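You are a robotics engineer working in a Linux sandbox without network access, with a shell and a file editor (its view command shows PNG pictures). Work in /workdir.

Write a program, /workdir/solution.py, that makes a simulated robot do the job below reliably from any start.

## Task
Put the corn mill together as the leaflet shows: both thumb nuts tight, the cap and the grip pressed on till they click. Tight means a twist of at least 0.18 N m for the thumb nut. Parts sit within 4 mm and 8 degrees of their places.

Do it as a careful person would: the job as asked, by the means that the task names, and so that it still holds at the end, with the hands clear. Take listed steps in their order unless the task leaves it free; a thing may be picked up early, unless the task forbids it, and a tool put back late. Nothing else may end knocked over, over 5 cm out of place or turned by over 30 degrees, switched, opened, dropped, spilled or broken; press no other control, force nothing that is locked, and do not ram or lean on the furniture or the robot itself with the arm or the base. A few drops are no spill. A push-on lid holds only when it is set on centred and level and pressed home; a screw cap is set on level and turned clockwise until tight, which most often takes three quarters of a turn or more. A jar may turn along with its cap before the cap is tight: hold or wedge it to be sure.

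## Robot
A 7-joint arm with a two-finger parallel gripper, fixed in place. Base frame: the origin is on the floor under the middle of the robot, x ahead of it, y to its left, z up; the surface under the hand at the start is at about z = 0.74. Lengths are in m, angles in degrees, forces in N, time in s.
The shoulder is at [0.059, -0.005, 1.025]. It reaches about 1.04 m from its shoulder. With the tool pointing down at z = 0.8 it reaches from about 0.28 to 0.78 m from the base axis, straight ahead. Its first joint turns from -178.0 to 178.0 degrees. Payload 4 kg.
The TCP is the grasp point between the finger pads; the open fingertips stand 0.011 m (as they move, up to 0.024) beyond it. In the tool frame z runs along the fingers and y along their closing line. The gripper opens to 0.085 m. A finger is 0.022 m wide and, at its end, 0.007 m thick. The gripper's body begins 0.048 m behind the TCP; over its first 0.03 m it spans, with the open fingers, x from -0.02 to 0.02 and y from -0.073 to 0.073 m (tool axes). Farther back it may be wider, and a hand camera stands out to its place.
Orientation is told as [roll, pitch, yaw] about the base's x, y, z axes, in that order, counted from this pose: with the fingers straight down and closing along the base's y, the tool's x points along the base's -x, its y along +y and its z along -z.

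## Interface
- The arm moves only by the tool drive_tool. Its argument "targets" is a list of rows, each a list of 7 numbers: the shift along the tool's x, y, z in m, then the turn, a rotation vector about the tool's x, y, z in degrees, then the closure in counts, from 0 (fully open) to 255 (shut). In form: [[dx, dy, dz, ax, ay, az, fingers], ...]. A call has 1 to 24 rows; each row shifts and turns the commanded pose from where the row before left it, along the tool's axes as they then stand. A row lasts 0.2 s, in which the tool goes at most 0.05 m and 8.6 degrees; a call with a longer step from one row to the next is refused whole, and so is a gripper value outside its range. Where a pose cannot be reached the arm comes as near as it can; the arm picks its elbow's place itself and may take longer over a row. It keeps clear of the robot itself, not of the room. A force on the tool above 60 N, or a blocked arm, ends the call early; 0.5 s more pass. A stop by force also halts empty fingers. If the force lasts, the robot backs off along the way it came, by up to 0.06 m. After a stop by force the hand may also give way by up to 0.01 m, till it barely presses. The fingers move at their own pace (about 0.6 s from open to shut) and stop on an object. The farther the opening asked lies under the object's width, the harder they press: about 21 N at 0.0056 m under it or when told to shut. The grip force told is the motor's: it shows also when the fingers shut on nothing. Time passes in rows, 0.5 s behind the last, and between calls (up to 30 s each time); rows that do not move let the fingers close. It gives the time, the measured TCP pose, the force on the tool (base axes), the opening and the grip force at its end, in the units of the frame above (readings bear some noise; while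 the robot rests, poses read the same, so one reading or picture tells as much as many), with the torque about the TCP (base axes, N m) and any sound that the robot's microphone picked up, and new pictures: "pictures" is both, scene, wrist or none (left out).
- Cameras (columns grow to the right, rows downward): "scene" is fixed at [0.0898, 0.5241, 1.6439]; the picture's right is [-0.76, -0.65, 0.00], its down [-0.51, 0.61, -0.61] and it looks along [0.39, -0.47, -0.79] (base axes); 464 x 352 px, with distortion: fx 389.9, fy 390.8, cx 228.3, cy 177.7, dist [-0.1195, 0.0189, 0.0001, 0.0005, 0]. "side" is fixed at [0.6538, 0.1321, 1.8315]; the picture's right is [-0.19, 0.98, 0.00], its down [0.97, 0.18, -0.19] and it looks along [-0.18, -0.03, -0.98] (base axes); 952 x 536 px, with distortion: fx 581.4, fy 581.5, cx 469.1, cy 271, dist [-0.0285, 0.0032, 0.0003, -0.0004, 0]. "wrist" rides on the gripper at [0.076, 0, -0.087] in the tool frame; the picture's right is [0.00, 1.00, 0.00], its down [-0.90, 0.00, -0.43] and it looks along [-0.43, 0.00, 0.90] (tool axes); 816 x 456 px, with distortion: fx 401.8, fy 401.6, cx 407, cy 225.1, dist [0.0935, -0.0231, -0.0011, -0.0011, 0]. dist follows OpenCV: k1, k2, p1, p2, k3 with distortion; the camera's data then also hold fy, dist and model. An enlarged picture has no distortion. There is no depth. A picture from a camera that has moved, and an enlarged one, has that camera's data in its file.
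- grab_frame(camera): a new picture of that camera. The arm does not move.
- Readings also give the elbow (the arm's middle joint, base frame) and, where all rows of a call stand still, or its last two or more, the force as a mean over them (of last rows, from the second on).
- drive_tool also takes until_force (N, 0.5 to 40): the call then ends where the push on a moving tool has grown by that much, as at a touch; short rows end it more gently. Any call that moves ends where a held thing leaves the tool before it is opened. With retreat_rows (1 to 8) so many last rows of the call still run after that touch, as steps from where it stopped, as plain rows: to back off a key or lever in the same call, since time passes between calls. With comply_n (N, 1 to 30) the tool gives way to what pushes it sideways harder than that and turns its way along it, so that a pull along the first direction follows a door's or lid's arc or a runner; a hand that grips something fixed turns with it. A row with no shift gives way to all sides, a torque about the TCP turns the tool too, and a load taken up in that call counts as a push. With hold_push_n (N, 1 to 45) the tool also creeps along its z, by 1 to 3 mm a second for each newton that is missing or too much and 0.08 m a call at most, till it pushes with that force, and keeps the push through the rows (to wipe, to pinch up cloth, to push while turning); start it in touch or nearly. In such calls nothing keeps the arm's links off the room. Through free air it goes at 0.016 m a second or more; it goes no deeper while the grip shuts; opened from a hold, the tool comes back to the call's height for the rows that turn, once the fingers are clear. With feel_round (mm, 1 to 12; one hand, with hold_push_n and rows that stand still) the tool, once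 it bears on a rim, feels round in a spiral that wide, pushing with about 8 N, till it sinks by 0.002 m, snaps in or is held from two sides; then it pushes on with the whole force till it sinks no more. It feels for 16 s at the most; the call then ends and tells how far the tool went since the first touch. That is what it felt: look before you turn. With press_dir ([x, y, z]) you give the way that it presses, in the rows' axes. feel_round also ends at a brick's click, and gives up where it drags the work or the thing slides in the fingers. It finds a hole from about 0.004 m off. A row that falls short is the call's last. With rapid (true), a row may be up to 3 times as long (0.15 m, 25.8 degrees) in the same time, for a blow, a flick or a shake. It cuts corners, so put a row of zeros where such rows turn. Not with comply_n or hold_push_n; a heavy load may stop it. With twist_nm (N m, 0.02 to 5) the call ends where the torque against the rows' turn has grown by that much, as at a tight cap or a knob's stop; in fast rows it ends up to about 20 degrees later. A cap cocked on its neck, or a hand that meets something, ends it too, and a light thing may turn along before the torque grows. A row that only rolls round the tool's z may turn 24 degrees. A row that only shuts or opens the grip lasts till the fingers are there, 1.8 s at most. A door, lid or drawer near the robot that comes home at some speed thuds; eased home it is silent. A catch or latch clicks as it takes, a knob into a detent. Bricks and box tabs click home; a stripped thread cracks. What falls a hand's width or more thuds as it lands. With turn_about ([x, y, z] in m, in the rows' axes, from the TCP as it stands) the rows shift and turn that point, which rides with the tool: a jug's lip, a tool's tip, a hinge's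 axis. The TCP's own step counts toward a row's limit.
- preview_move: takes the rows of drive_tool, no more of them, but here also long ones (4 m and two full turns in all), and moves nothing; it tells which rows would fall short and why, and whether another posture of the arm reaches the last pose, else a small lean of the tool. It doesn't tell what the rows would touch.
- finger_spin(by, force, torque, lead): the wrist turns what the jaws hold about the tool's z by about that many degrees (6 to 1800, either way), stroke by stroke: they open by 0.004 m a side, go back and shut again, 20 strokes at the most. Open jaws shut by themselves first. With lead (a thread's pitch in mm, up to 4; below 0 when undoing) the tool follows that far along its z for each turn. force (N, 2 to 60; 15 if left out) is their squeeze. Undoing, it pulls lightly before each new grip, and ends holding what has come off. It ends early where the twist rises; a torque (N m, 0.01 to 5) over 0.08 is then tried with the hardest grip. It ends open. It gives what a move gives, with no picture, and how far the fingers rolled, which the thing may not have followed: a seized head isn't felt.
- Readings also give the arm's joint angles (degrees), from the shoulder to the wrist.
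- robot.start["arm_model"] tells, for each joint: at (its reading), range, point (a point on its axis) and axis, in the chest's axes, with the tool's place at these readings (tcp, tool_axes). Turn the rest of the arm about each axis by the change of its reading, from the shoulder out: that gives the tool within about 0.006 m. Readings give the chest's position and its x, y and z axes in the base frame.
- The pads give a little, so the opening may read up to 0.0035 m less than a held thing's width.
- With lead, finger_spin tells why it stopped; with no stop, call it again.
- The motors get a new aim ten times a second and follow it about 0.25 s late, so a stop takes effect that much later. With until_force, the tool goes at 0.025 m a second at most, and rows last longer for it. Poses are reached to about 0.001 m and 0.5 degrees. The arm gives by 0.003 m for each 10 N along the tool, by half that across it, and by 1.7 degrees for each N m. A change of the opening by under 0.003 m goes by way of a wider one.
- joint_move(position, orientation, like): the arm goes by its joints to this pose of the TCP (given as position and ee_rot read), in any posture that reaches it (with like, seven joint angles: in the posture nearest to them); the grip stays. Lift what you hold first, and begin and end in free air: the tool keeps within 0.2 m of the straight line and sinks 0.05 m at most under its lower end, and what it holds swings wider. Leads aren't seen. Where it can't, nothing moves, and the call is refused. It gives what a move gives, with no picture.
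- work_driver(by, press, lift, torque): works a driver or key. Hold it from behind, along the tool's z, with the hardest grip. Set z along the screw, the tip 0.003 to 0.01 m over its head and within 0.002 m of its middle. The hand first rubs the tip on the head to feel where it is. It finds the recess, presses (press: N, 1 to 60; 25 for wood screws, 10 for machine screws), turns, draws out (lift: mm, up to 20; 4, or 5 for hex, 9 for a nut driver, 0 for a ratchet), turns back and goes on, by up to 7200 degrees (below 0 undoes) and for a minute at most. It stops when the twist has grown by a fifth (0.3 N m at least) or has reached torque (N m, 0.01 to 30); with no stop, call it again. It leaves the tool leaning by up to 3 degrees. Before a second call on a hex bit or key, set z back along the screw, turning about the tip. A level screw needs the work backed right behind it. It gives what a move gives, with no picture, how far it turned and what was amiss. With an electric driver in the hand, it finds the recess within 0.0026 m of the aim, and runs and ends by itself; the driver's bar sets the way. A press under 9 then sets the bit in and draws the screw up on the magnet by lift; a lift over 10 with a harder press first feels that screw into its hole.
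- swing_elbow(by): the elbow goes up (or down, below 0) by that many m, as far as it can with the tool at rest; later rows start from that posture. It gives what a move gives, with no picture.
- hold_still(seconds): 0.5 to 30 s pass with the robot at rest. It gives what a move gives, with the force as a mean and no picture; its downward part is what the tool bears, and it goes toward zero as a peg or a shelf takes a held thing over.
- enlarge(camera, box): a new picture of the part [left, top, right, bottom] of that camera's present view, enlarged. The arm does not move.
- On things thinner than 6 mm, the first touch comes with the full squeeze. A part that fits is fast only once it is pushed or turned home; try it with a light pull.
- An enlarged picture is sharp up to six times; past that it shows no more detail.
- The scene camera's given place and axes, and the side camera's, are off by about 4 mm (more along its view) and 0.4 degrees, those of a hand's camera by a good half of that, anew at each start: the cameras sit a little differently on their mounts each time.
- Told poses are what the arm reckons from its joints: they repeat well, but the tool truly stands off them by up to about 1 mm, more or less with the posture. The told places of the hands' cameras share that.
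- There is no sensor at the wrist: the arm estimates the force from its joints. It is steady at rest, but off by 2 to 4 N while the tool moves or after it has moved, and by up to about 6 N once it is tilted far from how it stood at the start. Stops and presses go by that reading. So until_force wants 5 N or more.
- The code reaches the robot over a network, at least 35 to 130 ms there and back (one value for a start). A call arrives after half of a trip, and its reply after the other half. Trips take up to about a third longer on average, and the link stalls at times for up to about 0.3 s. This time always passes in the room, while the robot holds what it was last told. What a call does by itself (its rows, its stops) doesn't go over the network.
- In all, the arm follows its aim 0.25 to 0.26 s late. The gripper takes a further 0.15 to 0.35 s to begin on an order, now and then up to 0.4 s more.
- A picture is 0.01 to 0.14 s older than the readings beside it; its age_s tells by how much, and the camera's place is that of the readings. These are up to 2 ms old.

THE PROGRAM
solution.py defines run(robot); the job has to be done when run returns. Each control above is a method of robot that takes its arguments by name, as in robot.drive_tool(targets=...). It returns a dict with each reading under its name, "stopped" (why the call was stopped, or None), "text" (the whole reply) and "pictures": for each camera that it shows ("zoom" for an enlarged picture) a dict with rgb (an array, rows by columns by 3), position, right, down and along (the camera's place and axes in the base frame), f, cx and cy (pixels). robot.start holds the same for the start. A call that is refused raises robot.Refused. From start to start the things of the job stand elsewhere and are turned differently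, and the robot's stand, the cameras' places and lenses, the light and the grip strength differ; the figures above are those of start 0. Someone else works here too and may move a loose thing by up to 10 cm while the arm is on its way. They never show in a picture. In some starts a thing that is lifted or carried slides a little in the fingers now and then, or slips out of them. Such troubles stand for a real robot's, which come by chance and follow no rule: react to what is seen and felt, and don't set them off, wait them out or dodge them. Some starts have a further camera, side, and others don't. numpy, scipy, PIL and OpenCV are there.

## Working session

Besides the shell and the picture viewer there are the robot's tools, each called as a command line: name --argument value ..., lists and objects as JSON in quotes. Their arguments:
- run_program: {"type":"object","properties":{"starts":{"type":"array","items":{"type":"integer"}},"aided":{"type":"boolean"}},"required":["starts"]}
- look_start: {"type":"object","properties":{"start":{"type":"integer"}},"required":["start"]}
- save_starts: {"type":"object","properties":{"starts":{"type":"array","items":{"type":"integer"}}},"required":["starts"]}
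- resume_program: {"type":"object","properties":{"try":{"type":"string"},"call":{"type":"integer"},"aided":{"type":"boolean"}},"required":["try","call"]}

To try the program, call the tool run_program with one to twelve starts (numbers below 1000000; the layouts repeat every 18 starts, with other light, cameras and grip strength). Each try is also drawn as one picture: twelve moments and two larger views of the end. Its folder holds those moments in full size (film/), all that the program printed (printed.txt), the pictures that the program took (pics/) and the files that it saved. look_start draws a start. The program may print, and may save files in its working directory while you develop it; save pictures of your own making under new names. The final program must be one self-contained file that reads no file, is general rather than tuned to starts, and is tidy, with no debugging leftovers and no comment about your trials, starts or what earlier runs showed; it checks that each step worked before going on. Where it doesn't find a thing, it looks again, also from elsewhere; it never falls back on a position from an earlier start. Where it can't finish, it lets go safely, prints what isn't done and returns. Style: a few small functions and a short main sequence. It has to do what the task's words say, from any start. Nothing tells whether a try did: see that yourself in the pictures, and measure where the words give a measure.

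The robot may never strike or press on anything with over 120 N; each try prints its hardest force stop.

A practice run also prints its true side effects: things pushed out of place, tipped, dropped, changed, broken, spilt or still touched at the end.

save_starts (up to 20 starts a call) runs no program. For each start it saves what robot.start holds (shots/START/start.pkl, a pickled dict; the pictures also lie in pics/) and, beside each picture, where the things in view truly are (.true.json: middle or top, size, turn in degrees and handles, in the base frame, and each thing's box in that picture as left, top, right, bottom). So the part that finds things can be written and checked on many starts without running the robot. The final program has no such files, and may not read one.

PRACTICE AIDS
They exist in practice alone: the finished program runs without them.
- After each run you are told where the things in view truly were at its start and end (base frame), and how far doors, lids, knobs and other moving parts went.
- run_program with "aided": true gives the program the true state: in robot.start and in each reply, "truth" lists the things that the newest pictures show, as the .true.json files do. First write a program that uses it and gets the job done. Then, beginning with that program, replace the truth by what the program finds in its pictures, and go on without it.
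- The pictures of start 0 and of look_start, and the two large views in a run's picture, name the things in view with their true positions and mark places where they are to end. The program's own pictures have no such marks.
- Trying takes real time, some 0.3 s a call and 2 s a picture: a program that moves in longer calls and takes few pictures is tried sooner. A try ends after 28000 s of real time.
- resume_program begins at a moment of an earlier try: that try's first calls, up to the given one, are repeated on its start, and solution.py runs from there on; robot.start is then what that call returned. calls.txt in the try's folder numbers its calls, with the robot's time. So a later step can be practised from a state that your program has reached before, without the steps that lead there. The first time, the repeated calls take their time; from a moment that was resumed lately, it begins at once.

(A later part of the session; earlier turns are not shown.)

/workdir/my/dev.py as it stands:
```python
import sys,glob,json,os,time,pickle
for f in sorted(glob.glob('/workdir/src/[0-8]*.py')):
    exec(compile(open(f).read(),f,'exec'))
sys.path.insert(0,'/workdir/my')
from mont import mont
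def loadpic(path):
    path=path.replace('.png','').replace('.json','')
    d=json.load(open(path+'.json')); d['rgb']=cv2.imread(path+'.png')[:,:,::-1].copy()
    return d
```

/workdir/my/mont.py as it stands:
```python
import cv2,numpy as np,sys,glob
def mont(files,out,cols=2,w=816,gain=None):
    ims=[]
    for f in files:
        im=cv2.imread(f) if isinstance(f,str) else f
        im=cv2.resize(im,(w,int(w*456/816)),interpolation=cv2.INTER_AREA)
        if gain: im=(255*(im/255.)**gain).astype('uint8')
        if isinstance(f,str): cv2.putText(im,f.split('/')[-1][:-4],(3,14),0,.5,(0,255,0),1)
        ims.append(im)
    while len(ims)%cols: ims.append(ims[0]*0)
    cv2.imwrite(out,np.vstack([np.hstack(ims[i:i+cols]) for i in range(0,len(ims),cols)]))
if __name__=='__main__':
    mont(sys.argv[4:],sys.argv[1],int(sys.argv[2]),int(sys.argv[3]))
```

```bash
cd /workdir; ls runs | tail -15; cat runs/032_start169/printed.txt; ls runs/032_start169; wc -l runs/032_start169/calls.txt; cat src/70*.py
```

```text
029_start157
030_start157
031_start157
032_start163
032_start166
032_start167
032_start168
032_start169
032_start170
032_start172
032_start173
032_start174
032_start175
032_start176
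032_start177
Mounting the drawer: the drawer is not where it was.
Mounting the drawer: the drawer does not go into its opening.
Mounting the drawer: the drawer does not go into its opening.
Mounting the drawer: the drawer does not go into its opening.
Mounting the drawer: the drawer does not go into its opening.
Mounting the drawer: the drawer does not go into its opening.
Mounting the drawer: the drawer does not go into its opening.
The mill is put together.
calls.txt
film
film.png
pics
printed.txt
solution.py
946 runs/032_start169/calls.txt
# ---------------------------------------------------------------- the steps of the leaflet

# The room that is kept free in front of the mill, and all round it.
DRAWER_WAY = Shape([Box(-35, 35, -200, -75, 12.5, 90), Box(-60, 60, -180, -75, 15, 90),
                    Box(-85, 85, -215, -75, 58, 200)])
YARD = Shape([Box(-125, 125, -115, 115, 0, 170)])
DRAWER_OUT, DRAWER_RUN = 0.04, 0.068  # The drawer is let go this far out, after being slid in by this much.
SAG = pose(R=turn(Y, 2.3))  # The crank has play on the spindle, so its end hangs down.


def drawer_way(bench, T):
    """The room that the drawer and the hand still need in front of the mill at T."""
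    return [] if bench.parts[0].mounted else [(DRAWER_WAY, T)]


def upright(T, point, yaw):
    """The pose of the tool pointing down at a point (mm) of the frame T."""
    return T @ pose(np.array(point) * MM, turn(Z, yaw) @ DOWN)


def blocking(things, zones, margin):
    return [t for t in things if t.T is not None and in_the_way(t.shape, t.T, zones, margin)]


def hemmed_in(bench):
    """The parts that the hand would hardly get at once the mill has grown."""
    bench.tower.T = bench.mill.T
    found = [p for p in bench.loose() if p.home[2, 3] > 0.1 and p.score
             and np.linalg.norm(p.middle - bench.mill.middle) < 0.26 and not bench.plan(p, p.alike(p.T), bound=6)]
    bench.tower.T = None
    return found


def workable(bench, T, strain):
    """Whether the hand reaches all places of the mill at T with this little strain, and the drawer has its way."""
    tops = [[bench.arm.strain(upright(T, (x, 0, z), yaw)) for yaw in range(0, 360, 45)]
            for x, z in ((-POST, 215), (POST, 215), (CRANK_ARM, 260))]
    front = [[max(bench.arm.strain(upright(T, (0, y, 60), yaw)) for y in (-165, -96)) for yaw in (90, -90)]]
    return all(min(strains) < strain for strains in tops + front * len(drawer_way(bench, T))) \
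        and not blocking([bench.leaflet, bench.napkin], drawer_way(bench, T), (0.8 - strain) * 0.03 + 0.002)


def tow_track(bench):
    """The poses along the shortest straight and free way to a handy place for the mill; none if it needs none."""
    start, parts = bench.mill.T, bench.standing(*bench.scenery)
    if workable(bench, start, 0.75):
        return []
    inward, tracks = heading(bench.arm.shoulder - start[:3, 3]), []
    for side in sorted(range(-75, 76, 5), key=abs):
        track = []
        for length in np.arange(0.01, 0.17, 0.01):
            track.append(shifted(start, turn(Z, inward + side) @ X * length))
            if bench.gap(BODY, track[-1], 0.01, parts, False) < min(0.008, 0.1 * length):
                break
            if workable(bench, track[-1], 0.4):
                tracks.append(track)
                break
    return min(tracks, key=len, default=[])


def tow(bench, shift):
    """Takes the mill by its seat and draws it along; the fingers close along the way as nearly as the posts allow."""
    arm, mill = bench.arm, bench.mill
    tools = [T for yaw in range(0, 360, 10) for T in [upright(mill.T, (0, 0, 83.5 + fingertip(72)), yaw)]
             if all(bench.gap(hand(85), backed(T, up), 4 * MM) >= 4 * MM for up in (0, 0.03))]
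    if not tools:
        raise Trouble("the hand finds no room at the mill's seat")
    way = unit(shift)
    T = min(tools, key=lambda T: bench.pose_cost(T) + bench.pose_cost(shifted(T, shift)) + 4 * abs(T[:3, 0] @ way))
    bench.travel(bench.raised(backed(T, 0.1), 0), OPEN)
    mill.score = None
    if not arm.feel(T, 8, 5 * MM):
        arm.fingers(0)
        if 68 < arm.width < 75:
            arm.feel(shifted(T, shift + 3 * MM * way), 35, 4 * MM)
            note(bench, f" towed {((arm.pose - T)[:3, 3] / MM).round(1)} of {(shift / MM).round(1)} {arm.reading['force']} w {arm.width:.1f}")
            bench.shift_mill(shifted(mill.T, (arm.pose[:3, 3] - T[:3, 3]) * [1, 1, 0]))
        arm.fingers(OPEN)
    arm.move(bench.raised(backed(arm.aim, 0.11), 0), 0.02)
    inspect_mill(bench)


def make_room(bench):
    """Brings the mill within reach, and clears the drawer's way and the narrow places round the mill."""
    for _ in range(12):
        track = tow_track(bench)
        swept, yard = [(BODY, T) for T in track], [(YARD, T) for T in track[-1:]]
        way = drawer_way(bench, (track or [bench.mill.T])[-1])
        parts = blocking(bench.loose(), swept, 0.012) + blocking(bench.loose()[1:], way, 0.003)
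        parts += [p for p in blocking(bench.loose(), yard, MM) if not blocking([p], [(YARD, bench.mill.T)], MM)]
        note(bench, f"room: tow {len(track)} blocking {[p.name for p in parts]}")
        if parts := parts or (not track and hemmed_in(bench)):
            set_aside(bench, parts[0], swept + yard + way)
        elif track:
            tow(bench, track[-1][:3, 3] - bench.mill.T[:3, 3])
        else:
            return
    raise Trouble("the drawer's way stays blocked")


def home_of(bench, part):
    """Where a part belongs; the cap and the grip go by the crank, which sags."""
    crank = bench.parts[7]
    if part.name == "cap":
        return pose(crank.T[:3, 3] + (part.home - crank.home)[:3, 3], bench.mill.T[:3, :3])
    return (crank.T @ inverse(crank.home) if part.name == "grip" else bench.mill.T) @ part.home


def in_place(bench, part):
    """Whether a part is found in its place, or so far in it that only turning or pushing it home is left."""
    off = inverse(home_of(bench, part)) @ part.T
    x, y, z = off[:3, 3] / MM
    if part.name == "drawer":
        return abs(x) < 5 and -70 < y < 4 and abs(z) < 8 and angle_of(off) < 9
    over = {"nut": 8, "cap": 6, "grip": 12}.get(part.name, 3)
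    return np.hypot(x, y) < 3 and -3.5 < z < over and tilt_of(off) < 6


def confirm(bench, part, home):
    """Checks by a picture that a part sits in its place, and counts it as mounted only then."""
    points, others = apply(home, part.shape.hull), bench.others(part)
    T, matched = fit(part.shape, home, [bench.picture(points, 0.02)], spread([1.5, 1.5, 0.3], [0.3, 0.3, 2]),
                     (2, 1, 0.5, 0.3), others)
    note(bench, f" confirm {matched:.2f} {((inverse(home) @ T)[:3, 3] / MM).round(1)} {angle_of(inverse(home) @ T):.1f}")
    if matched < 0.6 * part.score or np.linalg.norm(T[:3, 3] - home[:3, 3]) > 2.5 * MM:
        views = two_looks(bench, part, home, 0.27)
        starts = [shifted(home, height * MM * Z) for height in (0, 5, 10, 17, 25)]
        T, matched = max((fit(part.shape, T, views, FREE, (4, 2, 1, 0.5), others) for T in starts), key=lambda c: c[1])
        note(bench, f" again {matched:.2f} {((inverse(home) @ T)[:3, 3] / MM).round(1)} {angle_of(inverse(home) @ T):.1f}")
        if matched < 0.5 * part.score:
            forget(part)
            raise Trouble(f"the {part.name} does not show in its place")
    part.T, part.mounted = T, np.linalg.norm(T[:3, 3] - home[:3, 3]) < 3.5 * MM and angle_of(inverse(home) @ T) < 6
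    if not part.mounted:
        raise Trouble(f"the {part.name} is not quite in its place")


def thread_bar(bench, goal, dodge):
    """Lowers the held bar over the spindle's square, centres its hole on the pin, and takes it past the shoulder."""
    arm, spindle = bench.arm, bench.parts[2]
    if lower(bench, goal, [0.0555], beyond=-0.035) < 0.038:
        view = bench.picture(apply(spindle.T, PIN.hull), 0.012)
        loose, bar = spread([2, 2, 0.05], 0.05), view.tool @ bench.hold
        pin, matched = fit(PIN, spindle.T, [view], loose, (3, 2, 1, 0.5, 0.25), [(BAR, bar)])
        bar, _ = fit(BAR, bar, [view], loose, (1, 0.5, 0.25), [(PIN, pin)])
        offset = (apply(pin, PIN.middle) - bar[:3, 3]) * [1, 1, 0] * (matched > 0.35)
        centred = shifted(arm.pose, offset + 0.6 * dodge)
        arm.settle(centred, bench.hold[:3, 3], 0.25 * MM)
        note(bench, f" pin {matched:.2f} {(offset / MM).round(2)} left {((arm.pose - centred)[:3, 3] / MM).round(2)}")
        arm.feel(shifted(arm.aim, -0.011 * Z))
    return height_over(bench, goal)


def seat(bench, part, base, home, short=4.5 * MM):
    """Fetches a part and lowers it to its home on the base, or at most short over it. Returns where that home is."""
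    arm, up = bench.arm, home[:3, 2]
    goal = fetch(bench, part, part.alike(home), part.entry[0] * up)
    for dodge in (0 * X, 0 * X, *(turn(Z, a) @ X * 0.7 * MM for a in (0, 180, 90, 270))):
        view = hover(bench, goal, part.entry[0] * up)
        insist_on_grasp(bench, goal, part.entry[0] * up)
        aim = aim_at(bench, goal, base, view)
        if part.name != "bar":
            height = lower(bench, shifted(aim, dodge), part.entry, up, 7 * MM if base is bench.mill else 2 * MM)
        elif (height := thread_bar(bench, aim, dodge)) < 0.027:
            height = lower(bench, shifted(aim, dodge), part.entry[1:])
        rim = min(part.entry[0], 0.024 if part.name == "bar" else 0.03) + 3 * MM
        while short < height < rim and not arm.clicked:
            arm.feel_round(-up)
            rim, height = height - 2 * MM, height_over(bench, aim, up)
            note(bench, f" felt {(((arm.pose @ bench.hold) - aim)[:3, 3] / MM).round(1)} {str(arm.reading['stopped'])[:70]}")
        if -4.5 * MM < height < short or arm.clicked:
            return aim
        arm.move(shifted(arm.aim, (part.entry[0] + 0.012 - height) * up), 0.01)
    bench.mill.score = None
    raise Trouble(f"the {part.name} does not go down into its place")


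def set_on(bench, part, settling=np.eye(4)):
    """Sets a part that just rests there in its place on the mill."""
    home = home_of(bench, part)
    if not part.mounted:
        home = seat(bench, part, bench.mill, home)
        let_go(bench)
    confirm(bench, part, home @ settling)


def slide_in(bench, drawer):
    """Sets the drawer's end on the sill, slides it into its opening, and lets go of it there."""
    arm = bench.arm
    make_room(bench)
    out = -bench.mill.T[:3, 1]
    goal = fetch(bench, drawer, [shifted(bench.mill.T @ drawer.home, DRAWER_OUT * out + 2 * MM * Z)], DRAWER_RUN * out)
    hover(bench, goal, DRAWER_RUN * out)
    insist_on_grasp(bench, goal, DRAWER_RUN * out)
    tool = goal @ inverse(bench.hold)
    before = shifted(tool, 0.062 * out + 3 * MM * Z)
    if not arm.feel(before, step=4 * MM):
        arm.settle(before, apply(bench.hold, DRAWER.high * Y))
        for inward, down in ((0, 5.5 * MM), (0.014, 0), (0.048, -2 * MM)):
            if arm.feel(shifted(arm.aim, -inward * out - down * Z), step=4 * MM) and inward:
                break
    note(bench, f" in {((inverse(goal) @ arm.pose @ bench.hold)[:3, 3] / MM).round(1)}")
    if np.linalg.norm(arm.pose[:3, 3] - tool[:3, 3]) > 0.012:
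        arm.move(shifted(tool, DRAWER_RUN * out), 0.01)
        bench.mill.score = None
        raise Trouble("the drawer does not go into its opening")
    let_go(bench)
    drawer.mounted = True


def fit_drawer(bench, drawer):
    """Slides the drawer in, and pushes it home with the backs of the shut fingers."""
    arm, again = bench.arm, drawer.mounted
    if not again:
        slide_in(bench, drawer)
    start, end = min(([upright(bench.mill.T, (0, y, 46), yaw) for y in (-158, -90)] for yaw in (90, -90)),
                     key=lambda poses: sum(map(bench.pose_cost, poses)))
    bench.travel(bench.raised(backed(start, 0.06), 0), 0)
    if not arm.feel(start, 8, 5 * MM):
        arm.feel(end, 8, 3 * MM)
    beyond = (inverse(bench.mill.T) @ arm.pose)[1, 3] + 96.5 * MM
    note(bench, f" pushed {beyond / MM:.1f}")
    arm.move(blend(arm.aim, start, 0.2), 0.01)
    arm.move(bench.raised(backed(arm.aim, 0.09), 0), 0.02)
    if abs(beyond) > 3 * MM:
        bench.mill.score = None
        if again and beyond > 0:
            forget(drawer)
        raise Trouble("the drawer is not pushed home")
    drawer.T = bench.mill.T @ drawer.home


def spin(bench, by, torque):
    """Turns the nut between the fingers on. Returns whether the twist has reached the torque."""
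    stopped = bench.arm.call("finger_spin", by=by, force=15, torque=torque, lead=1) or ""
    bench.arm.aim, bench.arm.opening = bench.arm.pose, 42
    note(bench, f" spin {bench.arm.reading.get('fingers rolled')} {stopped}")
    if stopped and "twist" not in stopped:
        raise Trouble(f"the nut does not turn on: {stopped}")
    return bool(stopped)


def fit_nut(bench, nut):
    """Sets a thumb nut on its stud, and turns it down till it is tight."""
    arm = bench.arm
    if not nut.mounted:
        nut.T = seat(bench, nut, bench.mill, home_of(bench, nut), 7.8 * MM)
        bench.held, nut.mounted = None, True
        if np.linalg.norm(bench.hold[:2, 3]) < 1.5 * MM and tilt_of(bench.hold) > 177:
            spin(bench, 360, 0.2)
        else:
            arm.fingers(42)
    else:
        nut.T = home_of(bench, nut)
        bench.travel(min((upright(nut.T, (0, 0, 70), yaw) for yaw in range(0, 360, 30)), key=bench.pose_cost), 42)
    for _ in range(8):
        T = pose(apply(nut.T, (4 + fingertip(28)) * MM * Z), swing(arm.aim[:3, 2], -Z) @ arm.aim[:3, :3])
        arm.feel(T, 10, 4 * MM)
        arm.settle(T, within=0.5 * MM)
        if tight := spin(bench, 720, 0.2):
            spin(bench, 60, 0.33)
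            break
    arm.move(bench.raised(backed(arm.aim, 0.065), 0), 0.02)
    arm.unroll()
    if not tight:
        raise Trouble("the nut does not get tight")
    confirm(bench, nut, nut.T)


def square_spindle(bench):
    """Turns the spindle's square in line with the bar, by pinching it."""
    arm = bench.arm
    T = min((upright(bench.mill.T, (0, 0, 184 + fingertip(8)), yaw) for yaw in range(0, 360, 90)),
            key=lambda T: sum(bench.pose_cost(T @ pose(R=turn(Z, a))) for a in (0, 30)))
    bench.travel(bench.raised(backed(T, 0.04), 0), 24)
    if not arm.feel(T, 8, 5 * MM):
        for _ in range(4):
            arm.settle(T)
            arm.fingers(0)
            note(bench, f" pinch {arm.width:.1f}")
            square = arm.width < 8.2
            arm.move(arm.aim @ pose(R=turn(Z, 0 if square else 27)))
            arm.fingers(24)
            arm.move(T)
            if square:
                return arm.move(bench.raised(backed(T, 0.04), 0), 0.02)
    raise Trouble("the spindle's square does not turn in line")


def fit_crank(bench, crank):
    if not crank.mounted:
        square_spindle(bench)
        set_on(bench, crank, SAG)


def swing_crank(bench, T):
    """Notes a new pose of the crank, which takes the grip along."""
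    crank, _, grip = bench.parts[7:]
    crank.T = T
    if grip.mounted:
        grip.T = T @ inverse(crank.home) @ grip.home


def inspect_crank(bench, crank):
    """Finds how far the mounted crank has swung from the bar, and how it sags."""
    home, views = bench.mill.T @ crank.home, two_looks(bench, crank, crank.T, 0.28)
    for yaws in ([heading((inverse(home) @ crank.T)[:3, 0])], range(-180, 180, 6)):
        T, matched = max((fit(CRANK, home @ pose(R=turn(Z, yaw)) @ SAG, views, spread([1, 1, 0.4], [0.4, 1.5, 4]),
                              (4, 2, 1, 0.5, 0.3), bench.others(crank), home[:3, :3] @ turn(Z, yaw), pivot=0 * Z)
                          for yaw in yaws), key=lambda c: c[1])
        off = inverse(home) @ T
        note(bench, f" crank {matched:.2f} {(off[:3, 3] / MM).round(1)} {np.degrees(rotvec(off[:3, :3])).round(1)}")
        if matched > 0.45:
            swing_crank(bench, T)
            return heading(off[:3, 0])
    bench.mill.score = None
    raise Trouble("the crank does not show on the spindle")


def true_crank(bench, crank):
    """Swings the mounted crank in line with the bar if it is not, by a pinch on its arm."""
    arm = bench.arm
    for _ in range(10):
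        swung = inspect_crank(bench, crank)
        if abs(swung) < 3.5:
            return
        step = np.clip(swung, -25, 25)
        line_up = bench.mill.T @ pose(R=turn(Z, swung - step))
        T = min((upright(line_up, (36, 0, 182 + fingertip(13)), yaw) for yaw in (0, 180)), key=bench.pose_cost)
        bench.travel(bench.raised(backed(T, 0.07), 0), 30 + 1.8 * abs(step))
        if not arm.feel(T, 8, 5 * MM):
            arm.settle(T)
            for opening in (*np.arange(arm.opening, 16, -8), 0, 26):
                arm.fingers(opening)
            swing_crank(bench, line_up @ crank.home @ SAG)
        arm.move(bench.raised(backed(T, 0.07), 0), 0.02)
    raise Trouble("the crank does not swing in line")


def press_on(bench, part):
    """Sets the cap or the grip on its pin, and presses till it clicks."""
    arm, crank = bench.arm, bench.parts[7]
    true_crank(bench, crank)
    home = home_of(bench, part)
    if not part.mounted:
        arm.clicked = False
        home = seat(bench, part, crank, home, 5 * MM)
        for _ in range(6):
            if not arm.clicked:
                arm.drive([shifted(arm.aim, -1.5 * MM * Z)])
                note(bench, f" press {(((arm.pose @ bench.hold) - home)[:3, 3] / MM).round(1)} {arm.reading['force']} {arm.clicked}")
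        let_go(bench)
        part.mounted = arm.clicked
        if not arm.clicked:
            confirm(bench, part, home)
    if not arm.clicked:
        top = part.shape.high[2] / MM + fingertip(0)
        T = min((upright(home, (0, 0, top), yaw) for yaw in range(0, 360, 30)), key=bench.pose_cost)
        bench.travel(bench.raised(backed(T, 0.02), 0), 0)
        arm.feel(backed(T, -0.008), 20, MM)
        arm.move(bench.raised(backed(T, 0.05), 0), 0.02)
    if not arm.clicked:
        raise Trouble(f"the {part.name} has not clicked")
    if part.name == "grip":
        true_crank(bench, crank)


STEPS = {"drawer": fit_drawer, "nut": fit_nut, "crank": fit_crank, "cap": press_on, "grip": press_on}
```

```bash
cd /workdir; head -c 9000 runs/032_start169/calls.txt | cut -c1-200 | head -150; cat my/zt.py; cat my/offl.py
```

```text
1 2.2 s drive_tool
2 9.7 s joint_move
3 9.7 s enlarge
4 10.9 s joint_move
5 10.9 s enlarge
6 13.1 s joint_move
7 13.1 s enlarge
8 15.5 s joint_move
9 15.5 s enlarge
10 17.1 s joint_move
11 17.2 s enlarge
12 19.3 s joint_move
13 19.4 s enlarge
14 22.0 s joint_move
15 22.0 s enlarge
16 54.9 s drive_tool
17 56.3 s swing_elbow
18 57.2 s swing_elbow
19 58.0 s swing_elbow
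20 58.1 s enlarge
21 59.0 s swing_elbow
22 59.9 s swing_elbow
23 60.7 s swing_elbow
24 63.4 s drive_tool
25 63.5 s enlarge
26 66.2 s drive_tool
27 67.4 s swing_elbow
28 67.5 s enlarge
29 71.2 s drive_tool
30 71.3 s enlarge
31 73.5 s drive_tool
32 73.6 s enlarge
33 76.6 s drive_tool
34 76.6 s enlarge
35 78.9 s drive_tool
36 78.9 s enlarge
37 84.7 s drive_tool
38 84.8 s enlarge
39 87.5 s drive_tool
40 87.5 s enlarge
41 92.2 s drive_tool
42 92.3 s enlarge
43 94.6 s drive_tool
44 94.6 s enlarge
45 98.9 s drive_tool
46 99.0 s enlarge
47 101.4 s drive_tool
48 101.5 s enlarge
49 105.3 s drive_tool
50 107.6 s swing_elbow
51 107.7 s enlarge
52 110.4 s drive_tool
53 110.5 s enlarge
54 114.4 s drive_tool
55 114.5 s enlarge
56 116.7 s drive_tool
57 116.8 s enlarge
58 120.7 s drive_tool
59 120.8 s enlarge
60 123.0 s drive_tool
61 123.1 s enlarge
62 128.9 s drive_tool
63 128.9 s enlarge
64 131.6 s drive_tool
65 132.4 s swing_elbow
66 133.3 s swing_elbow
67 134.2 s swing_elbow
68 134.2 s enlarge
69 136.5 s swing_elbow
70 137.4 s swing_elbow
71 138.2 s swing_elbow
72 140.9 s drive_tool
73 140.9 s enlarge
74 146.7 s drive_tool
75 148.3 s swing_elbow
76 148.3 s enlarge
77 152.4 s drive_tool
78 158.1 s drive_tool
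79 160.3 s swing_elbow
80 160.4 s enlarge
81 163.0 s drive_tool
82 163.8 s drive_tool
83 165.3 s drive_tool
84 166.1 s drive_tool
85 166.9 s drive_tool
86 167.6 s drive_tool
87 168.4 s drive_tool
88 169.1 s drive_tool
89 170.3 s drive_tool
90 171.4 s drive_tool
91 174.6 s drive_tool
92 174.7 s enlarge
93 175.9 s drive_tool
94 176.7 s drive_tool
95 177.4 s drive_tool
96 178.2 s drive_tool
97 179.1 s drive_tool
98 179.9 s drive_tool
99 181.6 s drive_tool
100 182.7 s drive_tool
101 183.9 s drive_tool
102 185.2 s drive_tool
103 186.4 s drive_tool
104 186.5 s enlarge
105 188.4 s swing_elbow
106 189.2 s drive_tool
107 192.7 s drive_tool
108 194.5 s swing_elbow
109 194.6 s enlarge
110 196.8 s drive_tool
111 197.5 s drive_tool
112 198.3 s drive_tool
113 199.1 s drive_tool
114 199.8 s drive_tool
115 200.6 s drive_tool
116 202.1 s drive_tool
117 202.9 s drive_tool
118 203.6 s drive_tool
119 204.4 s drive_tool
120 205.1 s drive_tool
121 205.9 s drive_tool
122 207.4 s drive_tool
123 208.6 s drive_tool
124 211.0 s drive_tool
125 211.0 s enlarge
126 212.3 s drive_tool
127 213.1 s drive_tool
128 213.8 s drive_tool
129 214.6 s drive_tool
130 215.3 s drive_tool
131 216.1 s drive_tool
132 217.8 s drive_tool
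133 219.0 s drive_tool
134 220.6 s drive_tool
135 222.0 s drive_tool
136 223.2 s drive_tool
137 223.2 s enlarge
138 230.9 s drive_tool
139 233.2 s drive_tool
140 233.3 s enlarge
141 234.6 s drive_tool
142 235.9 s drive_tool
143 237.5 s drive_tool
144 238.4 s drive_tool
145 239.4 s drive_tool
146 242.4 s joint_move
147 242.4 s enlarge
148 244.2 s joint_move
149 244.3 s enlarge
150 246.0 s joint_move
# zt.py cols width run:t,t,t ...  montage of the zoom pictures nearest to the robot's times (t0-t1 = range)
import sys,glob,os,re
sys.path.insert(0,'/workdir/my')
from mont import mont
def pics(r):
    l=sorted(glob.glob(f'/workdir/runs/{r}/pics/*_zoom.png'),key=lambda f:int(os.path.basename(f).split('_')[0]))
    ts=[float(x.split()[1]) for x in open(f'/workdir/runs/{r}/calls.txt') if 'enlarge' in x]
    return list(zip(ts[len(ts)-len(l):],l))
if __name__=='__main__':
    fs=[]
    for a in sys.argv[3:]:
        r,i=a.split(':'); l=pics(r)
        for k in i.split(','):
            if '-' in k: a,b=map(float,k.split('-')); fs+=[f for t,f in l if a<=t<=b]
            else: fs.append(min(l,key=lambda c:abs(c[0]-float(k)))[1])
    if os.path.exists('/workdir/my/m.png'): os.remove('/workdir/my/m.png')
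    mont(fs,'/workdir/my/m.png',int(sys.argv[1]),int(sys.argv[2])); print([os.path.basename(f) for f in fs])
exec(open('/workdir/my/dev.py').read())
import types
def note(b,t,d=None): print(t)
def bench_of(run,idx):
    s=pickle.load(open(f'runs/{run}/state{idx}.pkl','rb'))
    robot=types.SimpleNamespace(start={**s['start'],'pictures':{'wrist':{**s['lens'],'rgb':np.zeros(s['lens']['rgb'],np.uint8)}}})
    b=Bench(robot)
    for t,(T,sc,m) in zip([b.mill,*b.parts,*b.scenery],s['things']): t.T,t.score,t.mounted=T,sc,m
    b.mount.T,b.mount.stiff=s['mount']
    if s['napkin'] is not None: b.napkin.shape=Shape([Lathe(s['napkin'])])
    b.footing=s['footing']
    return b
def view_of(b,run,n,w):
    v=View(loadpic(f'runs/{run}/pics/{n}_zoom'),b.mount); v.tool=v.told@inverse(CAMERA); v.covers=[(hand(round(w)),v.tool)]
    b.arm.reading={**b.arm.reading,'width':w*MM,'grip_force':25}
    return v
if __name__=='__main__':
  for run,idx,pi,w,tip,ns,sc in (('015_start69',0,2,11.9,74,('201','233','253'),.5),('015_start57',9,9,29.3,24,('721','757','760'),.76)):
    b=bench_of(run,idx); p=b.parts[pi]; p.score=sc
    for n in ns:
        g=Grasp(pose([0,0,(tip+fingertip(p.grasps[0].width))*MM],DOWN),p.grasps[0].width,0,0)
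        b.held,b.grasp,b.hold=p,g,inverse(g.T); t=time.process_time()
        check_hold(b,view_of(b,run,n,w)); print('   ',n,round(time.process_time()-t,1))
```

```bash
cd /workdir; wc -l src/*.py; cat src/60*.py
```

```text
    18 src/00_head.py
   242 src/10_geom.py
   215 src/20_parts.py
   152 src/30_fit.py
   128 src/35_search.py
    75 src/37_heap.py
   179 src/40_arm.py
   224 src/50_bench.py
   313 src/55_look.py
   259 src/60_handle.py
   370 src/70_steps.py
    47 src/80_main.py
  2222 total
# ---------------------------------------------------------------- taking and putting

def forget(thing):
    thing.T, thing.score, thing.mounted = None, None, False


def pick_up(bench, part, plan):
    """Takes a part as planned, after a last look at it. Returns the plan's goal."""
    arm, grasp, part.T = bench.arm, plan.grasp, plan.start
    depth = fingertip(grasp.width) * MM - apply(inverse(grasp.take), part.shape.hull)[:, 2].min()
    bench.travel(bench.raised(backed(part.T @ grasp.take, max(0.06, depth + 0.012)), 0),
                 min(grasp.width + 2 * plan.spare, OPEN))
    view = bench.picture(apply(part.T, part.shape.hull), 0.02)
    T, matched = fit(part.shape, part.T, [view], spread([3, 3, 0.3], [0.3, 0.3, 3]), others=bench.others(part))
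    note(bench, f"pick {part.name} cost {plan.cost:.1f} lean {grasp.lean} seen {matched:.2f}/{part.score:.2f} {((T - part.T)[:3, 3] / MM).round(1)}")
    if matched < 0.55 * part.score:
        forget(part)
        raise Trouble(f"the {part.name} is not where it was")
    part.T, tool = T, T @ grasp.take
    bench.bumps.append(Bump(tool, 0.02, 2.5))
    for T in (backed(tool, 0.022), tool):
        if arm.feel(T, 8, 5 * MM) and np.linalg.norm(arm.pose[:3, 3] - tool[:3, 3]) > 2.5 * MM:
            forget(part)
            raise Trouble(f"the fingers met something on their way to the {part.name}")
        arm.settle(T, within=0.5 * MM)
    arm.fingers(0)
    bench.grasp = grasp
    if not holding(bench) or arm.width > grasp.width + 2.5:
        note(bench, f" width {arm.width:.1f}")
        forget(part)
        raise Trouble(f"the fingers did not shut on the {part.name} as they should")
    bench.held, bench.hold = part, inverse(grasp.T)
    arm.move(shifted(arm.aim, 0.02 * Z), 0.01)
    bench.bumps.pop()
    return plan.goal


def holding(bench):
    """Whether the fingers press on something about as wide as the grasp."""
    return bench.arm.width > max(0.7 * bench.grasp.width - 1.5, 1.5) and bench.arm.reading["grip_force"] > 8


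def check_hold(bench, view):
    """Finds how the part lies in the fingers, also if it has slid or turned in them."""
    part, pinch = bench.held, view.tool @ pose((fingertip(bench.arm.width) - 6) * MM * Z)
    expected, others = view.tool @ bench.hold, bench.others()

    def tried(start, loose, reaches):
        T, matched = fit(part.shape, start, [view], loose, reaches, others, view.tool[:3, :3],
                         pivot=apply(inverse(start), pinch[:3, 3]))
        slide = (T @ inverse(expected) @ pinch - pinch)[:3, 3]
        upward = min(slide[2], -slide @ pinch[:3, 2])
        return T, matched - 30 * max(upward - 2.5 * MM, 0)

    if not holding(bench):
        raise Trouble(f"the {part.name} has left the fingers")
    T, matched = tried(expected, spread([1.2, 0.3, 0.7], [0.3, 1.5, 0.3]), (2, 1, 0.5, 0.3))
    first = better = matched  # dev
    if matched < max(0.84 * part.score, 0.56):
        length, _, depth = np.ptp(apply(bench.hold, part.shape.hull), axis=0) / MM
        loose, steps = spread([3, 0.3, 3], [4, 6, 1]), int(length / 25) + 1
        starts = [pinch @ pose(np.array([6 * x, 0, z]) * MM, turn(Y, a)) @ inverse(pinch) @ expected
                  for x in range(-steps, steps + 1) for z in np.arange(-2, 0.5 * depth + 12, 6)
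                  for a in (-20, -8, 0, 8, 20) if abs(x) < 2 or abs(a) < 10]
        rough = sorted((tried(start, loose, (3, 1.5)) for start in starts), key=lambda c: -c[1])
        slid, better = max((tried(start, loose, (1.5, 0.7, 0.4)) for start, _ in rough[:10]), key=lambda c: c[1])
        if better > matched + 0.13:
            T, matched = slid, better
    change = inverse(view.tool) @ T @ inverse(bench.hold)  # dev
    note(bench, f" hold {first:.2f} {better:.2f} w {bench.arm.width:.1f} {(change[:3, 3] / MM).round(1)} {np.degrees(rotvec(change[:3, :3])).round(1)}")
    if matched > 0.3:
        bench.hold = inverse(view.tool) @ T


def hover(bench, goal, entry):
    """Holds the part clear of its goal, and sees how it lies in the fingers. Returns the picture of both."""
    part = bench.held
    bench.travel(shifted(goal, entry + HOVER * Z) @ inverse(bench.hold))
    view = bench.picture(np.vstack([apply(T, part.shape.hull) for T in (bench.arm.pose @ bench.hold, goal)]), 0.025)
    check_hold(bench, view)
    view.covers.append((part.shape, view.tool @ bench.hold))
    return view


def present_grasp(bench):
    return Grasp(inverse(bench.hold), bench.grasp.width, 0, 0)


def insist_on_grasp(bench, goal, entry):
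    """Objects to a part that has slid so far in the fingers that the hand cannot take it to its goal."""
    slip = bench.grasp.T @ bench.hold
    degrees, aside = (7, 7 * MM) if bench.held.shape.radius > 0.035 else (4, 2.5 * MM)
    slid = max(tilt_of(slip) / degrees, np.linalg.norm(slip[:2, 3]) / aside)
    if slid > 2 or slid > 1 and bench.best_place(bench.held, present_grasp(bench), [goal], entry)[1] is None:
        raise Trouble(f"the {bench.held.name} has slid in the fingers")


def aim_at(bench, goal, base, view):
    """The goal on a base, as the base's place in the picture has it."""
    loose = spread([1.2, 1.2, 0.2], [0.05, 0.05, 0.3 if base is bench.mill else 3])
    T, matched = fit(base.shape, base.T, [view], loose, (2, 1, 0.5, 0.3), bench.others(base))
    note(bench, f" base {matched:.2f} {((T - base.T)[:3, 3] / MM).round(1)}")
    if matched < 0.3:
        bench.mill.score = None
        raise Trouble(f"the {base.name} is not where it was")
    return T @ inverse(base.T) @ goal


def lower(bench, goal, heights, up=Z, beyond=7 * MM):
    """Lowers the held part till it rests, taking aim anew over each height. Returns how far over the goal it is."""
    arm, tool = bench.arm, goal @ inverse(bench.hold)
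    for height in heights:
        if arm.feel(shifted(tool, (height + 4 * MM) * up), step=5 * MM):
            break
        arm.settle(shifted(tool, (height + 4 * MM) * up), bench.hold[:3, 3])
    else:
        arm.feel(shifted(tool, -beyond * up))
    note(bench, f" down {(((arm.pose @ bench.hold) - goal)[:3, 3] / MM).round(1)}")
    return height_over(bench, goal, up)


def height_over(bench, goal, up=Z):
    """How far the held part is over its goal."""
    if not holding(bench):
        raise Trouble(f"the {bench.held.name} has left the fingers")
    return (bench.arm.pose @ bench.hold - goal)[:3, 3] @ up


def let_go(bench):
    arm, part = bench.arm, bench.held
    part.T, bench.held = arm.pose @ bench.hold, None
    arm.fingers(min(bench.grasp.width + 6, OPEN))
    arm.feel(backed(arm.aim, 0.02), 12, 5 * MM)
    arm.move(bench.raised(backed(arm.aim, 0.045), 0), 0.02)


def put_down(bench, goal):
    """Sets the held part on the table at the goal, and looks how it came to rest."""
    part = bench.held
    hover(bench, goal, 0 * Z)
    if abs(lower(bench, goal, [0.002], beyond=0.02)) > 0.017:
        bench.refused.append((PILLAR, pose(goal[:3, 3])))
        raise Trouble(f"the {part.name} found no level place")
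    let_go(bench)
    view = bench.picture(apply(goal, part.shape.hull), 0.02)
    part.T, matched = fit(part.shape, goal, [view], FLAT, others=bench.others(part))
    note(bench, f" put {matched:.2f} {((part.T - goal)[:3, 3] / MM).round(1)}")
    if matched < 0.8 * part.score or tilt_of(goal) > 10:
        part.score = None
        inspect(bench, part)


def in_the_way(shape, T, zones, margin):
    return any(zone.gap_to(apply(inverse(place) @ T, shape.cloud), margin) < margin for zone, place in zones)


def free_spots(bench, part, zones):
    """Spots on the table in easy reach, outside the zones; the roomiest and handiest come first."""
    known = np.vstack([apply(t.T, t.shape.hull) for t in bench.standing()] + bench.footing)
    table, spots = cv2.boxPoints(cv2.minAreaRect(np.float32(known[:, :2]))), []
    for reach, azimuth in itertools.product(np.arange(0.34, 0.65, 0.02), range(-85, 60, 3)):
        spot = bench.arm.shoulder * [1, 1, 0] + turn(Z, azimuth) @ [reach, 0, TABLE]
        if cv2.pointPolygonTest(table, tuple(spot[:2]), True) > 0 and len(levels_near(bench, spot, 0.025)) == 1:
            room = min([bench.gap(PILLAR, pose(spot), 0.09, [part, *bench.boards], False)] +
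                       [0.03 + zone.gap_to(apply(inverse(T), spot + PILLAR.cloud), 1) for zone, T in zones])
            if room > 0.042:
                spots.append((2 * abs(reach - 0.48) + 0.4 * np.linalg.norm(spot - part.middle) - 6 * room, spot))
    return [spot for _, spot in sorted(spots, key=lambda c: c[0])]


def free_places(bench, part, zones, rest=np.eye(3)):
    """Poses in which a part rests level and clear of everything, on a few spots."""
    def fits(T):
        points = apply(T, part.shape.hull)
        rim = np.vstack([points + 0.008 * way for way in (X, -X, Y, -Y)])
        return np.ptp(level_under(bench, rim)) == 0 and not in_the_way(part.shape, T, zones, 0.014) \
            and bench.gap(part.shape, T, 0.03, [part, *bench.boards], False) >= 0.03

    places, used = [], []
    for spot in free_spots(bench, part, zones):
        if len(used) < 4 and all(np.linalg.norm(spot - other) > 0.07 for other in used):
            turned = (part.resting(turn(Z, yaw) @ rest, spot, levels_near(bench, spot)[0]) for yaw in range(0, 360, 30))
            if found := list(filter(fits, turned)):
                places += found
                used.append(spot)
    return places


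def leading_on(bench, part, places, *onward):
    """The best few of the places from which a part can go on; onward holds the terms of that plan."""
    now, found = part.T, []
    for part.T in places:
        if len(found) < 8 and (plan := bench.plan(part, *onward)):
            found.append((plan.cost, shifted(part.T, 2 * MM * Z)))
    part.T = now
    return [T for _, T in sorted(found, key=lambda c: c[0])[:4]]


def way_up(bench, part, zones, onward):
    """The plan that stands a part upright on a free place, or else brings it a step nearer to that."""
    places = free_places(bench, part, zones)
    if onward and tilt_of(part.T) < 3:
        places = leading_on(bench, part, places, *onward) or places
    plan = bench.plan(part, places)
    if plan or tilt_of(part.T) < 45:
        return plan
    places += [T for R in part.rocks for T in free_places(bench, part, zones, R)]
    lying = min(part.rests, key=lambda R: between(R[2], part.T[2, :3]))
    for rests in (part.rests[1:], [lying], []):
        if plan := bench.plan(part, places):
            return plan
        places = [T for R in rests for T in leading_on(bench, part, free_places(bench, part, zones, R), places)]


def set_aside(bench, part, zones=(), onward=()):
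    """Stands a part upright on a free place, or lays it halfway there, or moves a neighbour that hems it in."""
    zones = [*zones, *bench.refused, *drawer_way(bench, bench.mill.T)]
    if plan := way_up(bench, part, zones, onward):
        return put_down(bench, pick_up(bench, part, plan))
    gaps = [(p.shape.distance(apply(inverse(p.T), part.middle)), p) for p in bench.loose() if p.score and p is not part]
    for gap, neighbour in sorted(gaps, key=lambda c: c[0]):
        around = Shape([rod(part.shape.radius / MM + 80, -50, 100)]), pose(part.middle)
        if gap < part.shape.radius + 0.08 and (
                plan := bench.plan(neighbour, free_places(bench, neighbour, [*zones, around]))):
            return put_down(bench, pick_up(bench, neighbour, plan))
    if plan := bench.plan(part, free_places(bench, part, zones, part.levelled(part.T)), bound=18, makeshift=True):
        return put_down(bench, pick_up(bench, part, plan))
    raise Trouble(f"no way to take hold of the {part.name}")


def fetch(bench, part, goals, entry):
    """Takes a part so that it can go to one of the goals, by way of a free place if need be. Returns that goal."""
    for dearest in (6, 8, 8, 8, 8, 8):
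        if not part.score:
            search(bench, [part])
        if plan := bench.plan(part, goals, entry, part.lean, dearest):
            return pick_up(bench, part, plan)
        set_aside(bench, part, onward=(goals, entry, part.lean, 8))
    raise Trouble(f"no grasp takes the {part.name} to its place")


def recover(bench):
    """Gets the hand empty and clear of everything after a trouble."""
    arm, part = bench.arm, bench.held
    if part and holding(bench):
        arm.move(bench.raised(arm.aim, arm.aim[2, 3] + 0.04), 0.01)
        grasp, zones = present_grasp(bench), bench.refused + drawer_way(bench, bench.mill.T)
        goals = (bench.best_place(part, grasp, free_places(bench, part, zones, rest), 0 * Z)[1] for rest in part.rests)
        put_down(bench, next((goal for goal in goals if goal is not None), part.T))
    else:
        if part:
            forget(part)
            part.fell = apply(arm.pose @ bench.hold, part.shape.middle)
        bench.held = None
        arm.fingers(min(max(arm.width + 6, arm.opening), OPEN))
        arm.feel(backed(arm.aim, 0.02), 12, 5 * MM)
    arm.move(bench.raised(arm.aim, 1.06))
```

```bash
cd /workdir; grep -n enlarge runs/032_start169/calls.txt | awk '{print $2}' | tr '\n' ' ' | cut -c1-1200; echo; cat my/devtail.py; cat my/build.sh; cat src/80_main.py; cat src/40_arm.py
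```

```text
9.7 10.9 13.1 15.5 17.2 19.4 22.0 58.1 63.5 67.5 71.3 73.6 76.6 78.9 84.8 87.5 92.3 94.6 99.0 101.5 107.7 110.5 114.5 116.8 120.8 123.1 128.9 134.2 140.9 148.3 160.4 174.7 186.5 194.6 211.0 223.2 233.3 242.4 244.3 246.1 248.3 250.9 253.1 263.7 266.0 277.5 295.6 314.9 327.0 335.9 337.6 339.4 341.7 344.4 346.7 353.9 359.7 364.7 379.4 400.7 419.7 428.1 435.7 437.5 439.2 441.5 444.2 446.5 453.1 458.1 463.2 478.4 497.2 515.0 543.9 551.3 553.0 554.8 557.1 559.0 561.4 569.3 574.6 579.7 595.0 611.5 627.8 640.0 647.6 649.5 651.1 653.4 656.1 658.3 665.8 671.1 676.2 691.6 712.0 728.2 740.1 747.5 749.2 750.9 753.2 754.9 757.3 765.0 770.8 775.9 792.2 813.9 834.0 842.8 850.5 852.3 854.1 856.4 858.3 860.6 868.0 873.1 878.2 894.6 916.5 960.1 975.9 985.7 992.6 1015.0 1030.1 1038.1 1053.3 1093.4 1097.7 1108.7 1114.4 1133.3 1144.3 1161.4 1173.5 1175.3 1198.3 1406.8 1410.9 1431.0 1636.5 1658.4 1677.2 1690.3 1691.7 1697.2 1701.9 1719.5 1735.9 1743.3 1750.6 1769.0 1782.7 1787.6 



# ---- development only
import pickle, sys, time, traceback
_mount = mount
_log = open("log.txt", "w")


def note(bench, text, data=None):
    if data:
        pickle.dump((snapshot(bench), bench.parts.index(data[0]), data[1], [(v.rgb, v.told, v.f, v.centre, v.covers[0][1], bench.arm.width) for v in data[2]]), open(f"heap{bench.arm.reading['t']:.0f}.pkl", "wb"))
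    print(f"[{bench.arm.reading['t']:.0f}] {text}", file=_log, flush=True)
    if text.startswith("TROUBLE") and not isinstance(sys.exc_info()[1], Trouble):
        print(traceback.format_exc()[-400:], file=_log, flush=True)
        if 'BUGS' in globals():
            raise SystemExit
        globals()['BUGS'] = 1
        text = "TROUBLE BUG " + text
    if text.startswith(("TROUBLE BUG", "TWISTED", "INJECTED")):
        print(f"[{bench.arm.reading['t']:.0f}] {'slip' if 'held thing left' in text else text[:90].replace('TROUBLE ', '')}", end="; ")


def snapshot(bench):
    things = [bench.mill, *bench.parts, *bench.scenery]
    return dict(things=[(t.T, t.score, t.mounted) for t in things], mount=(bench.mount.T, bench.mount.stiff),
                napkin=None if bench.napkin.shape is None else bench.napkin.shape.solids[0].outline / MM,
                footing=bench.footing, aim=bench.arm.aim, opening=bench.arm.opening, t=bench.arm.reading["t"],
                start={k: v for k, v in bench.robot.start.items() if k != "pictures"},
                lens={k: (v.shape if k == "rgb" else v) for k, v in bench.lens.items()})


def mount(bench, part):
    if part is not globals().get('_last'):
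        globals()['_last'] = part
        pickle.dump(snapshot(bench), open(f"state{bench.parts.index(part)}.pkl", "wb"))
        note(bench, f"== {part.name} cpu {time.process_time():.0f} q {bench.arm.reading['joint angles']}")
    _mount(bench, part)
#!/bin/bash
# build.sh extra files...
cd /workdir; cat src/[0-8]*.py "$@" > solution.py; python3 -m py_compile solution.py
# ---------------------------------------------------------------- the job

TRIES = 8


def clear_hand(bench):
    """Gets the hand empty and clear; a held part that finds no place is lowered till it rests, and let go."""
    for last in (False, False, True):
        try:
            if last and (part := bench.held):
                bench.arm.feel(shifted(bench.arm.aim, -0.3 * Z), step=5 * MM)
                let_go(bench)
                forget(part)
            return recover(bench)
        except Exception as trouble:
            note(bench, f"TROUBLE in recovery: {trouble}")
            print(f"Clearing the hand: {trouble}.")


def mount(bench, part):
    """Puts one part in its place, after a new search for whatever is not known to be where it was."""
    bench.arm.clicked = False
    if not all(thing.score for thing in (bench.mill, *bench.loose())):
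        search(bench, [part, *bench.loose()])
    part.mounted = part.mounted or in_place(bench, part)
    STEPS.get(part.name, set_on)(bench, part)
    bench.bumps.clear()


def run(robot):
    bench, troubles, done = Bench(robot), collections.Counter(), 0
    with contextlib.suppress(Trouble):
        calibrate(bench)
    while done < len(bench.parts) and troubles[part := bench.parts[done]] < TRIES:
        try:
            mount(bench, part)
            done += 1
        except Exception as trouble:
            note(bench, f"TROUBLE {trouble}")
            print(f"Mounting the {part.name}: {trouble}.")
            troubles[part] += 1
            clear_hand(bench)
            if part.name == "hopper":
                done -= 1  # The spindle stands free till the hopper is on, so it is checked again.
    clear_hand(bench)
    left = ", ".join(part.name for part in bench.parts[done:])
    print(f"Not done: {left}." if left else "The mill is put together.")
# ---------------------------------------------------------------- the arm

DOWN = np.diag([-1.0, 1.0, -1.0])


class Trouble(Exception):
    """A step did not work as planned."""


def blend(a, b, share):
    turned = cv2.Rodrigues(share * rotvec(a[:3, :3].T @ b[:3, :3]))[0]
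    return pose(a[:3, 3] + share * (b[:3, 3] - a[:3, 3]), a[:3, :3] @ turned)


def line(a, b, step, degrees=8.0):
    count = int(max(np.linalg.norm(b[:3, 3] - a[:3, 3]) / step, angle_of(inverse(a) @ b) / degrees)) + 1
    return [blend(a, b, (i + 1) / count) for i in range(count)]


def backed(T, by):
    return shifted(T, -by * T[:3, 2])


class Arm:
    """Moves the tool; aim is the commanded pose, which the rows of a call build on."""

    def __init__(self, robot):
        self.robot, self.reading, self.opening, self.clicked = robot, robot.start, OPEN, False
        self.aim = self.pose
        model = robot.start["arm_model"]
        points = np.array([*model["point"], model["tcp"]]) + robot.start["chest position"]
        self.shoulder = np.r_[points[0, :2], points[1, 2]]
        self.upper, self.fore, self.wrist = (np.linalg.norm(points[i + 2] - points[i]) for i in (1, 3, 5))

    @property
    def pose(self):
        R = Rotation.from_euler("xyz", self.reading["ee_rot"], True).as_matrix()
        return pose(self.reading["position"], R @ DOWN)

    @property
    def width(self):
        return self.reading["width"] / MM

    def is_at(self, T, within=10 * MM, degrees=5):
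        off = inverse(T) @ self.pose
        return np.linalg.norm(off[:3, 3]) < within and angle_of(off) < degrees

    def joints(self, T):
        """The six angles of the elbow-up posture for a tool pose, and how far (m) the wrist is stretched."""
        span = T[:3, 3] - self.wrist * T[:3, 2] - self.shoulder
        length, upper, fore = np.linalg.norm(span), self.upper, self.fore
        elbow = np.arccos(np.clip((length ** 2 - upper ** 2 - fore ** 2) / (2 * upper * fore), -1, 1))
        lift = np.arccos(span[2] / length) - np.arctan2(fore * np.sin(elbow), upper + fore * np.cos(elbow))
        R = (turn(Z, heading(span)) @ turn(Y, np.degrees(lift + elbow))).T @ T[:3, :3]
        wrist = np.arctan2(R[1, 2], R[0, 2]), np.arccos(np.clip(R[2, 2], -1, 1)), np.arctan2(-R[2, 1], R[2, 0])
        return np.r_[heading(span), np.degrees([lift, elbow, *wrist])], length

    def tool_at(self, q):
        """The tool's pose for six such angles."""
        upper = turn(Z, q[0]) @ turn(Y, q[1])
        fore = upper @ turn(Y, q[2])
        R = fore @ turn(Z, q[3]) @ turn(Y, q[4]) @ turn(Z, q[5] + 180)
        return pose(self.shoulder + self.upper * upper[:, 2] + self.fore * fore[:, 2] + self.wrist * R[:, 2], R)

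    def strain(self, T):
        """Zero for a pose in easy reach, one and more for a pose out of reach."""
        q, length = self.joints(T)
        return max(0, (length - self.upper - self.fore + 0.04) / 0.034, (q[2] - 128) / 12, (abs(q[3]) - 60) / 40,
                   (q[4] - 102) / 11, (30 - q[4]) / 15, (abs(q[5]) - 135) / 25)

    def call(self, control, **arguments):
        """Calls one of the robot's controls and keeps its readings. Returns why it was stopped, or None."""
        try:
            self.reading = getattr(self.robot, control)(**arguments)
        except self.robot.Refused as refusal:
            raise Trouble(f"{control} was refused: {refusal}") from refusal
        self.clicked |= "snap" in str(self.reading.get("heard"))
        return self.reading["stopped"]

    def drive(self, path, **options):
        """Follows poses one row apart. Returns whether a touch ended that early."""
        counts = int(np.clip(round(3 * (OPEN - self.opening)), 0, 255))
        for i in range(0, len(path), 24):
            poses = [self.aim, *path[i:i + 24]]
            steps = [inverse(a) @ b for a, b in zip(poses, poses[1:])]
            rows = [[*d[:3, 3].tolist(), *np.degrees(rotvec(d[:3, :3])).tolist(), counts] for d in steps]
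            stopped = self.call("drive_tool", targets=rows, **options)
            self.aim = poses[-1]
            if stopped:
                self.resume(poses)
                if "as much as was asked" not in stopped:
                    raise Trouble(stopped.split(";")[0])
                return True
        return False

    def resume(self, poses):
        """Sets the aim after a call that ended somewhere along these poses."""
        here = self.pose
        nearest = min(poses, key=lambda T: np.linalg.norm(T[:3, 3] - here[:3, 3]) + angle_of(inverse(T) @ here) * MM)
        self.aim = pose(here[:3, 3], (nearest if angle_of(inverse(nearest) @ here) < 1.5 else here)[:3, :3])

    def follow(self, path, **options):
        """A move through free air."""
        self.drive(path, **options)
        if not self.is_at(self.aim, 1.5 * MM, 1):
            self.resume([self.aim])

    def move(self, T, step=0.04):
        self.follow(line(self.aim, T, step))

    def settle(self, T, point=np.zeros(3), within=0.3 * MM):
        """Brings a point of the tool to where the pose T has it, against the play of the joints."""
        for _ in range(5):
            error = apply(T, point) - apply(self.pose, point)
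            if np.linalg.norm(error) < within:
                break
            self.drive(line(self.aim, shifted(self.aim, error), 0.02))

    def feel(self, T, force=6, step=2 * MM):
        """Moves to T, unless a push of this force stops it twice in one place or with a click. Returns whether so."""
        for _ in range(6):
            before = self.pose[:3, 3]
            if not self.drive(line(self.aim, T, step, 2), until_force=force):
                return False
            if np.linalg.norm(self.pose[:3, 3] - before) < 1.2 * MM or self.clicked:
                break
        return True

    def feel_round(self, way):
        """Pushes a held thing that bears on a rim along a way, while feeling round for the opening."""
        self.call("drive_tool", targets=[[0, 0, 0, 0, 0, 0, 255]] * 3, hold_push_n=8, feel_round=3,
                  press_dir=(way @ self.aim[:3, :3]).tolist())
        self.resume([self.aim])

    def fingers(self, opening):
        """Takes the fingers to an opening (mm); zero grips."""
        self.opening = opening
        self.drive([self.aim])

    def unroll(self):
        """Rolls the last joint back to the middle of its range."""
        angle = self.reading["joint angles"][6]
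        self.follow([self.aim @ pose(R=turn(Z, a)) for a in np.linspace(0, angle, int(abs(angle) / 20) + 2)[1:]])

    def twisted(self):
        """Whether the arm has left the elbow-up posture that the planning counts on."""
        angles, q = self.reading["joint angles"], self.joints(self.pose)[0]
        return abs(angles[2]) > 60 or abs(angles[6] + q[5]) > 90 or angles[3] < 0 or angles[5] < 0

    def lift_elbow(self):
        """Swings the elbow back up if it has drifted to a side."""
        for _ in range(3):
            if 28 < abs(self.reading["joint angles"][2]) < 120 and self.reading["joint angles"][3] > 20:
                self.call("swing_elbow", by=0.3)

    def unwind(self, T):
        """Goes by the joints to this pose, in the elbow-up posture. Returns whether the arm found a way."""
        q, angles = self.joints(T)[0], Rotation.from_matrix(T[:3, :3] @ DOWN).as_euler("xyz", True)
        try:
            self.call("joint_move", position=T[:3, 3].tolist(), orientation=angles.tolist(),
                      like=[float(a) for a in (q[0], q[1], 0, q[2], -q[3], q[4], -q[5])])
        except Trouble:
            return False
        self.resume([T])
        return True

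    def sweep(self, stops, step, degrees):
        """Poses through the stops, between which every joint turns the short and steady way."""
        path, marks = [], np.linspace(0, 1, 41)
        for a, b in zip(stops, stops[1:]):
            qa, qb = self.joints(a)[0], self.joints(b)[0]
            fine = [self.tool_at(qa + s * (qb - qa)) for s in marks]
            rows = np.cumsum([0] + [max(np.linalg.norm((p - q)[:3, 3]) / step, angle_of(inverse(p) @ q) / degrees, 1e-9)
                                    for p, q in zip(fine, fine[1:])])
            shares = np.interp(np.linspace(0, rows[-1], int(rows[-1]) + 2)[1:-1], rows, marks)
            path += [self.tool_at(qa + s * (qb - qa)) for s in shares] + [b]
        return path
```

```bash
cd /workdir; python3 my/zt.py 4 400 032_start169:240-520
```

```text
['172_zoom.png', '175_zoom.png', '177_zoom.png', '179_zoom.png', '181_zoom.png', '183_zoom.png', '186_zoom.png', '188_zoom.png', '191_zoom.png', '205_zoom.png', '220_zoom.png', '232_zoom.png', '238_zoom.png', '240_zoom.png', '242_zoom.png', '244_zoom.png', '246_zoom.png', '248_zoom.png', '251_zoom.png', '254_zoom.png', '259_zoom.png', '267_zoom.png', '284_zoom.png', '299_zoom.png', '306_zoom.png', '311_zoom.png', '313_zoom.png', '315_zoom.png', '318_zoom.png', '320_zoom.png', '322_zoom.png', '324_zoom.png', '327_zoom.png', '332_zoom.png', '340_zoom.png', '354_zoom.png', '366_zoom.png']
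```

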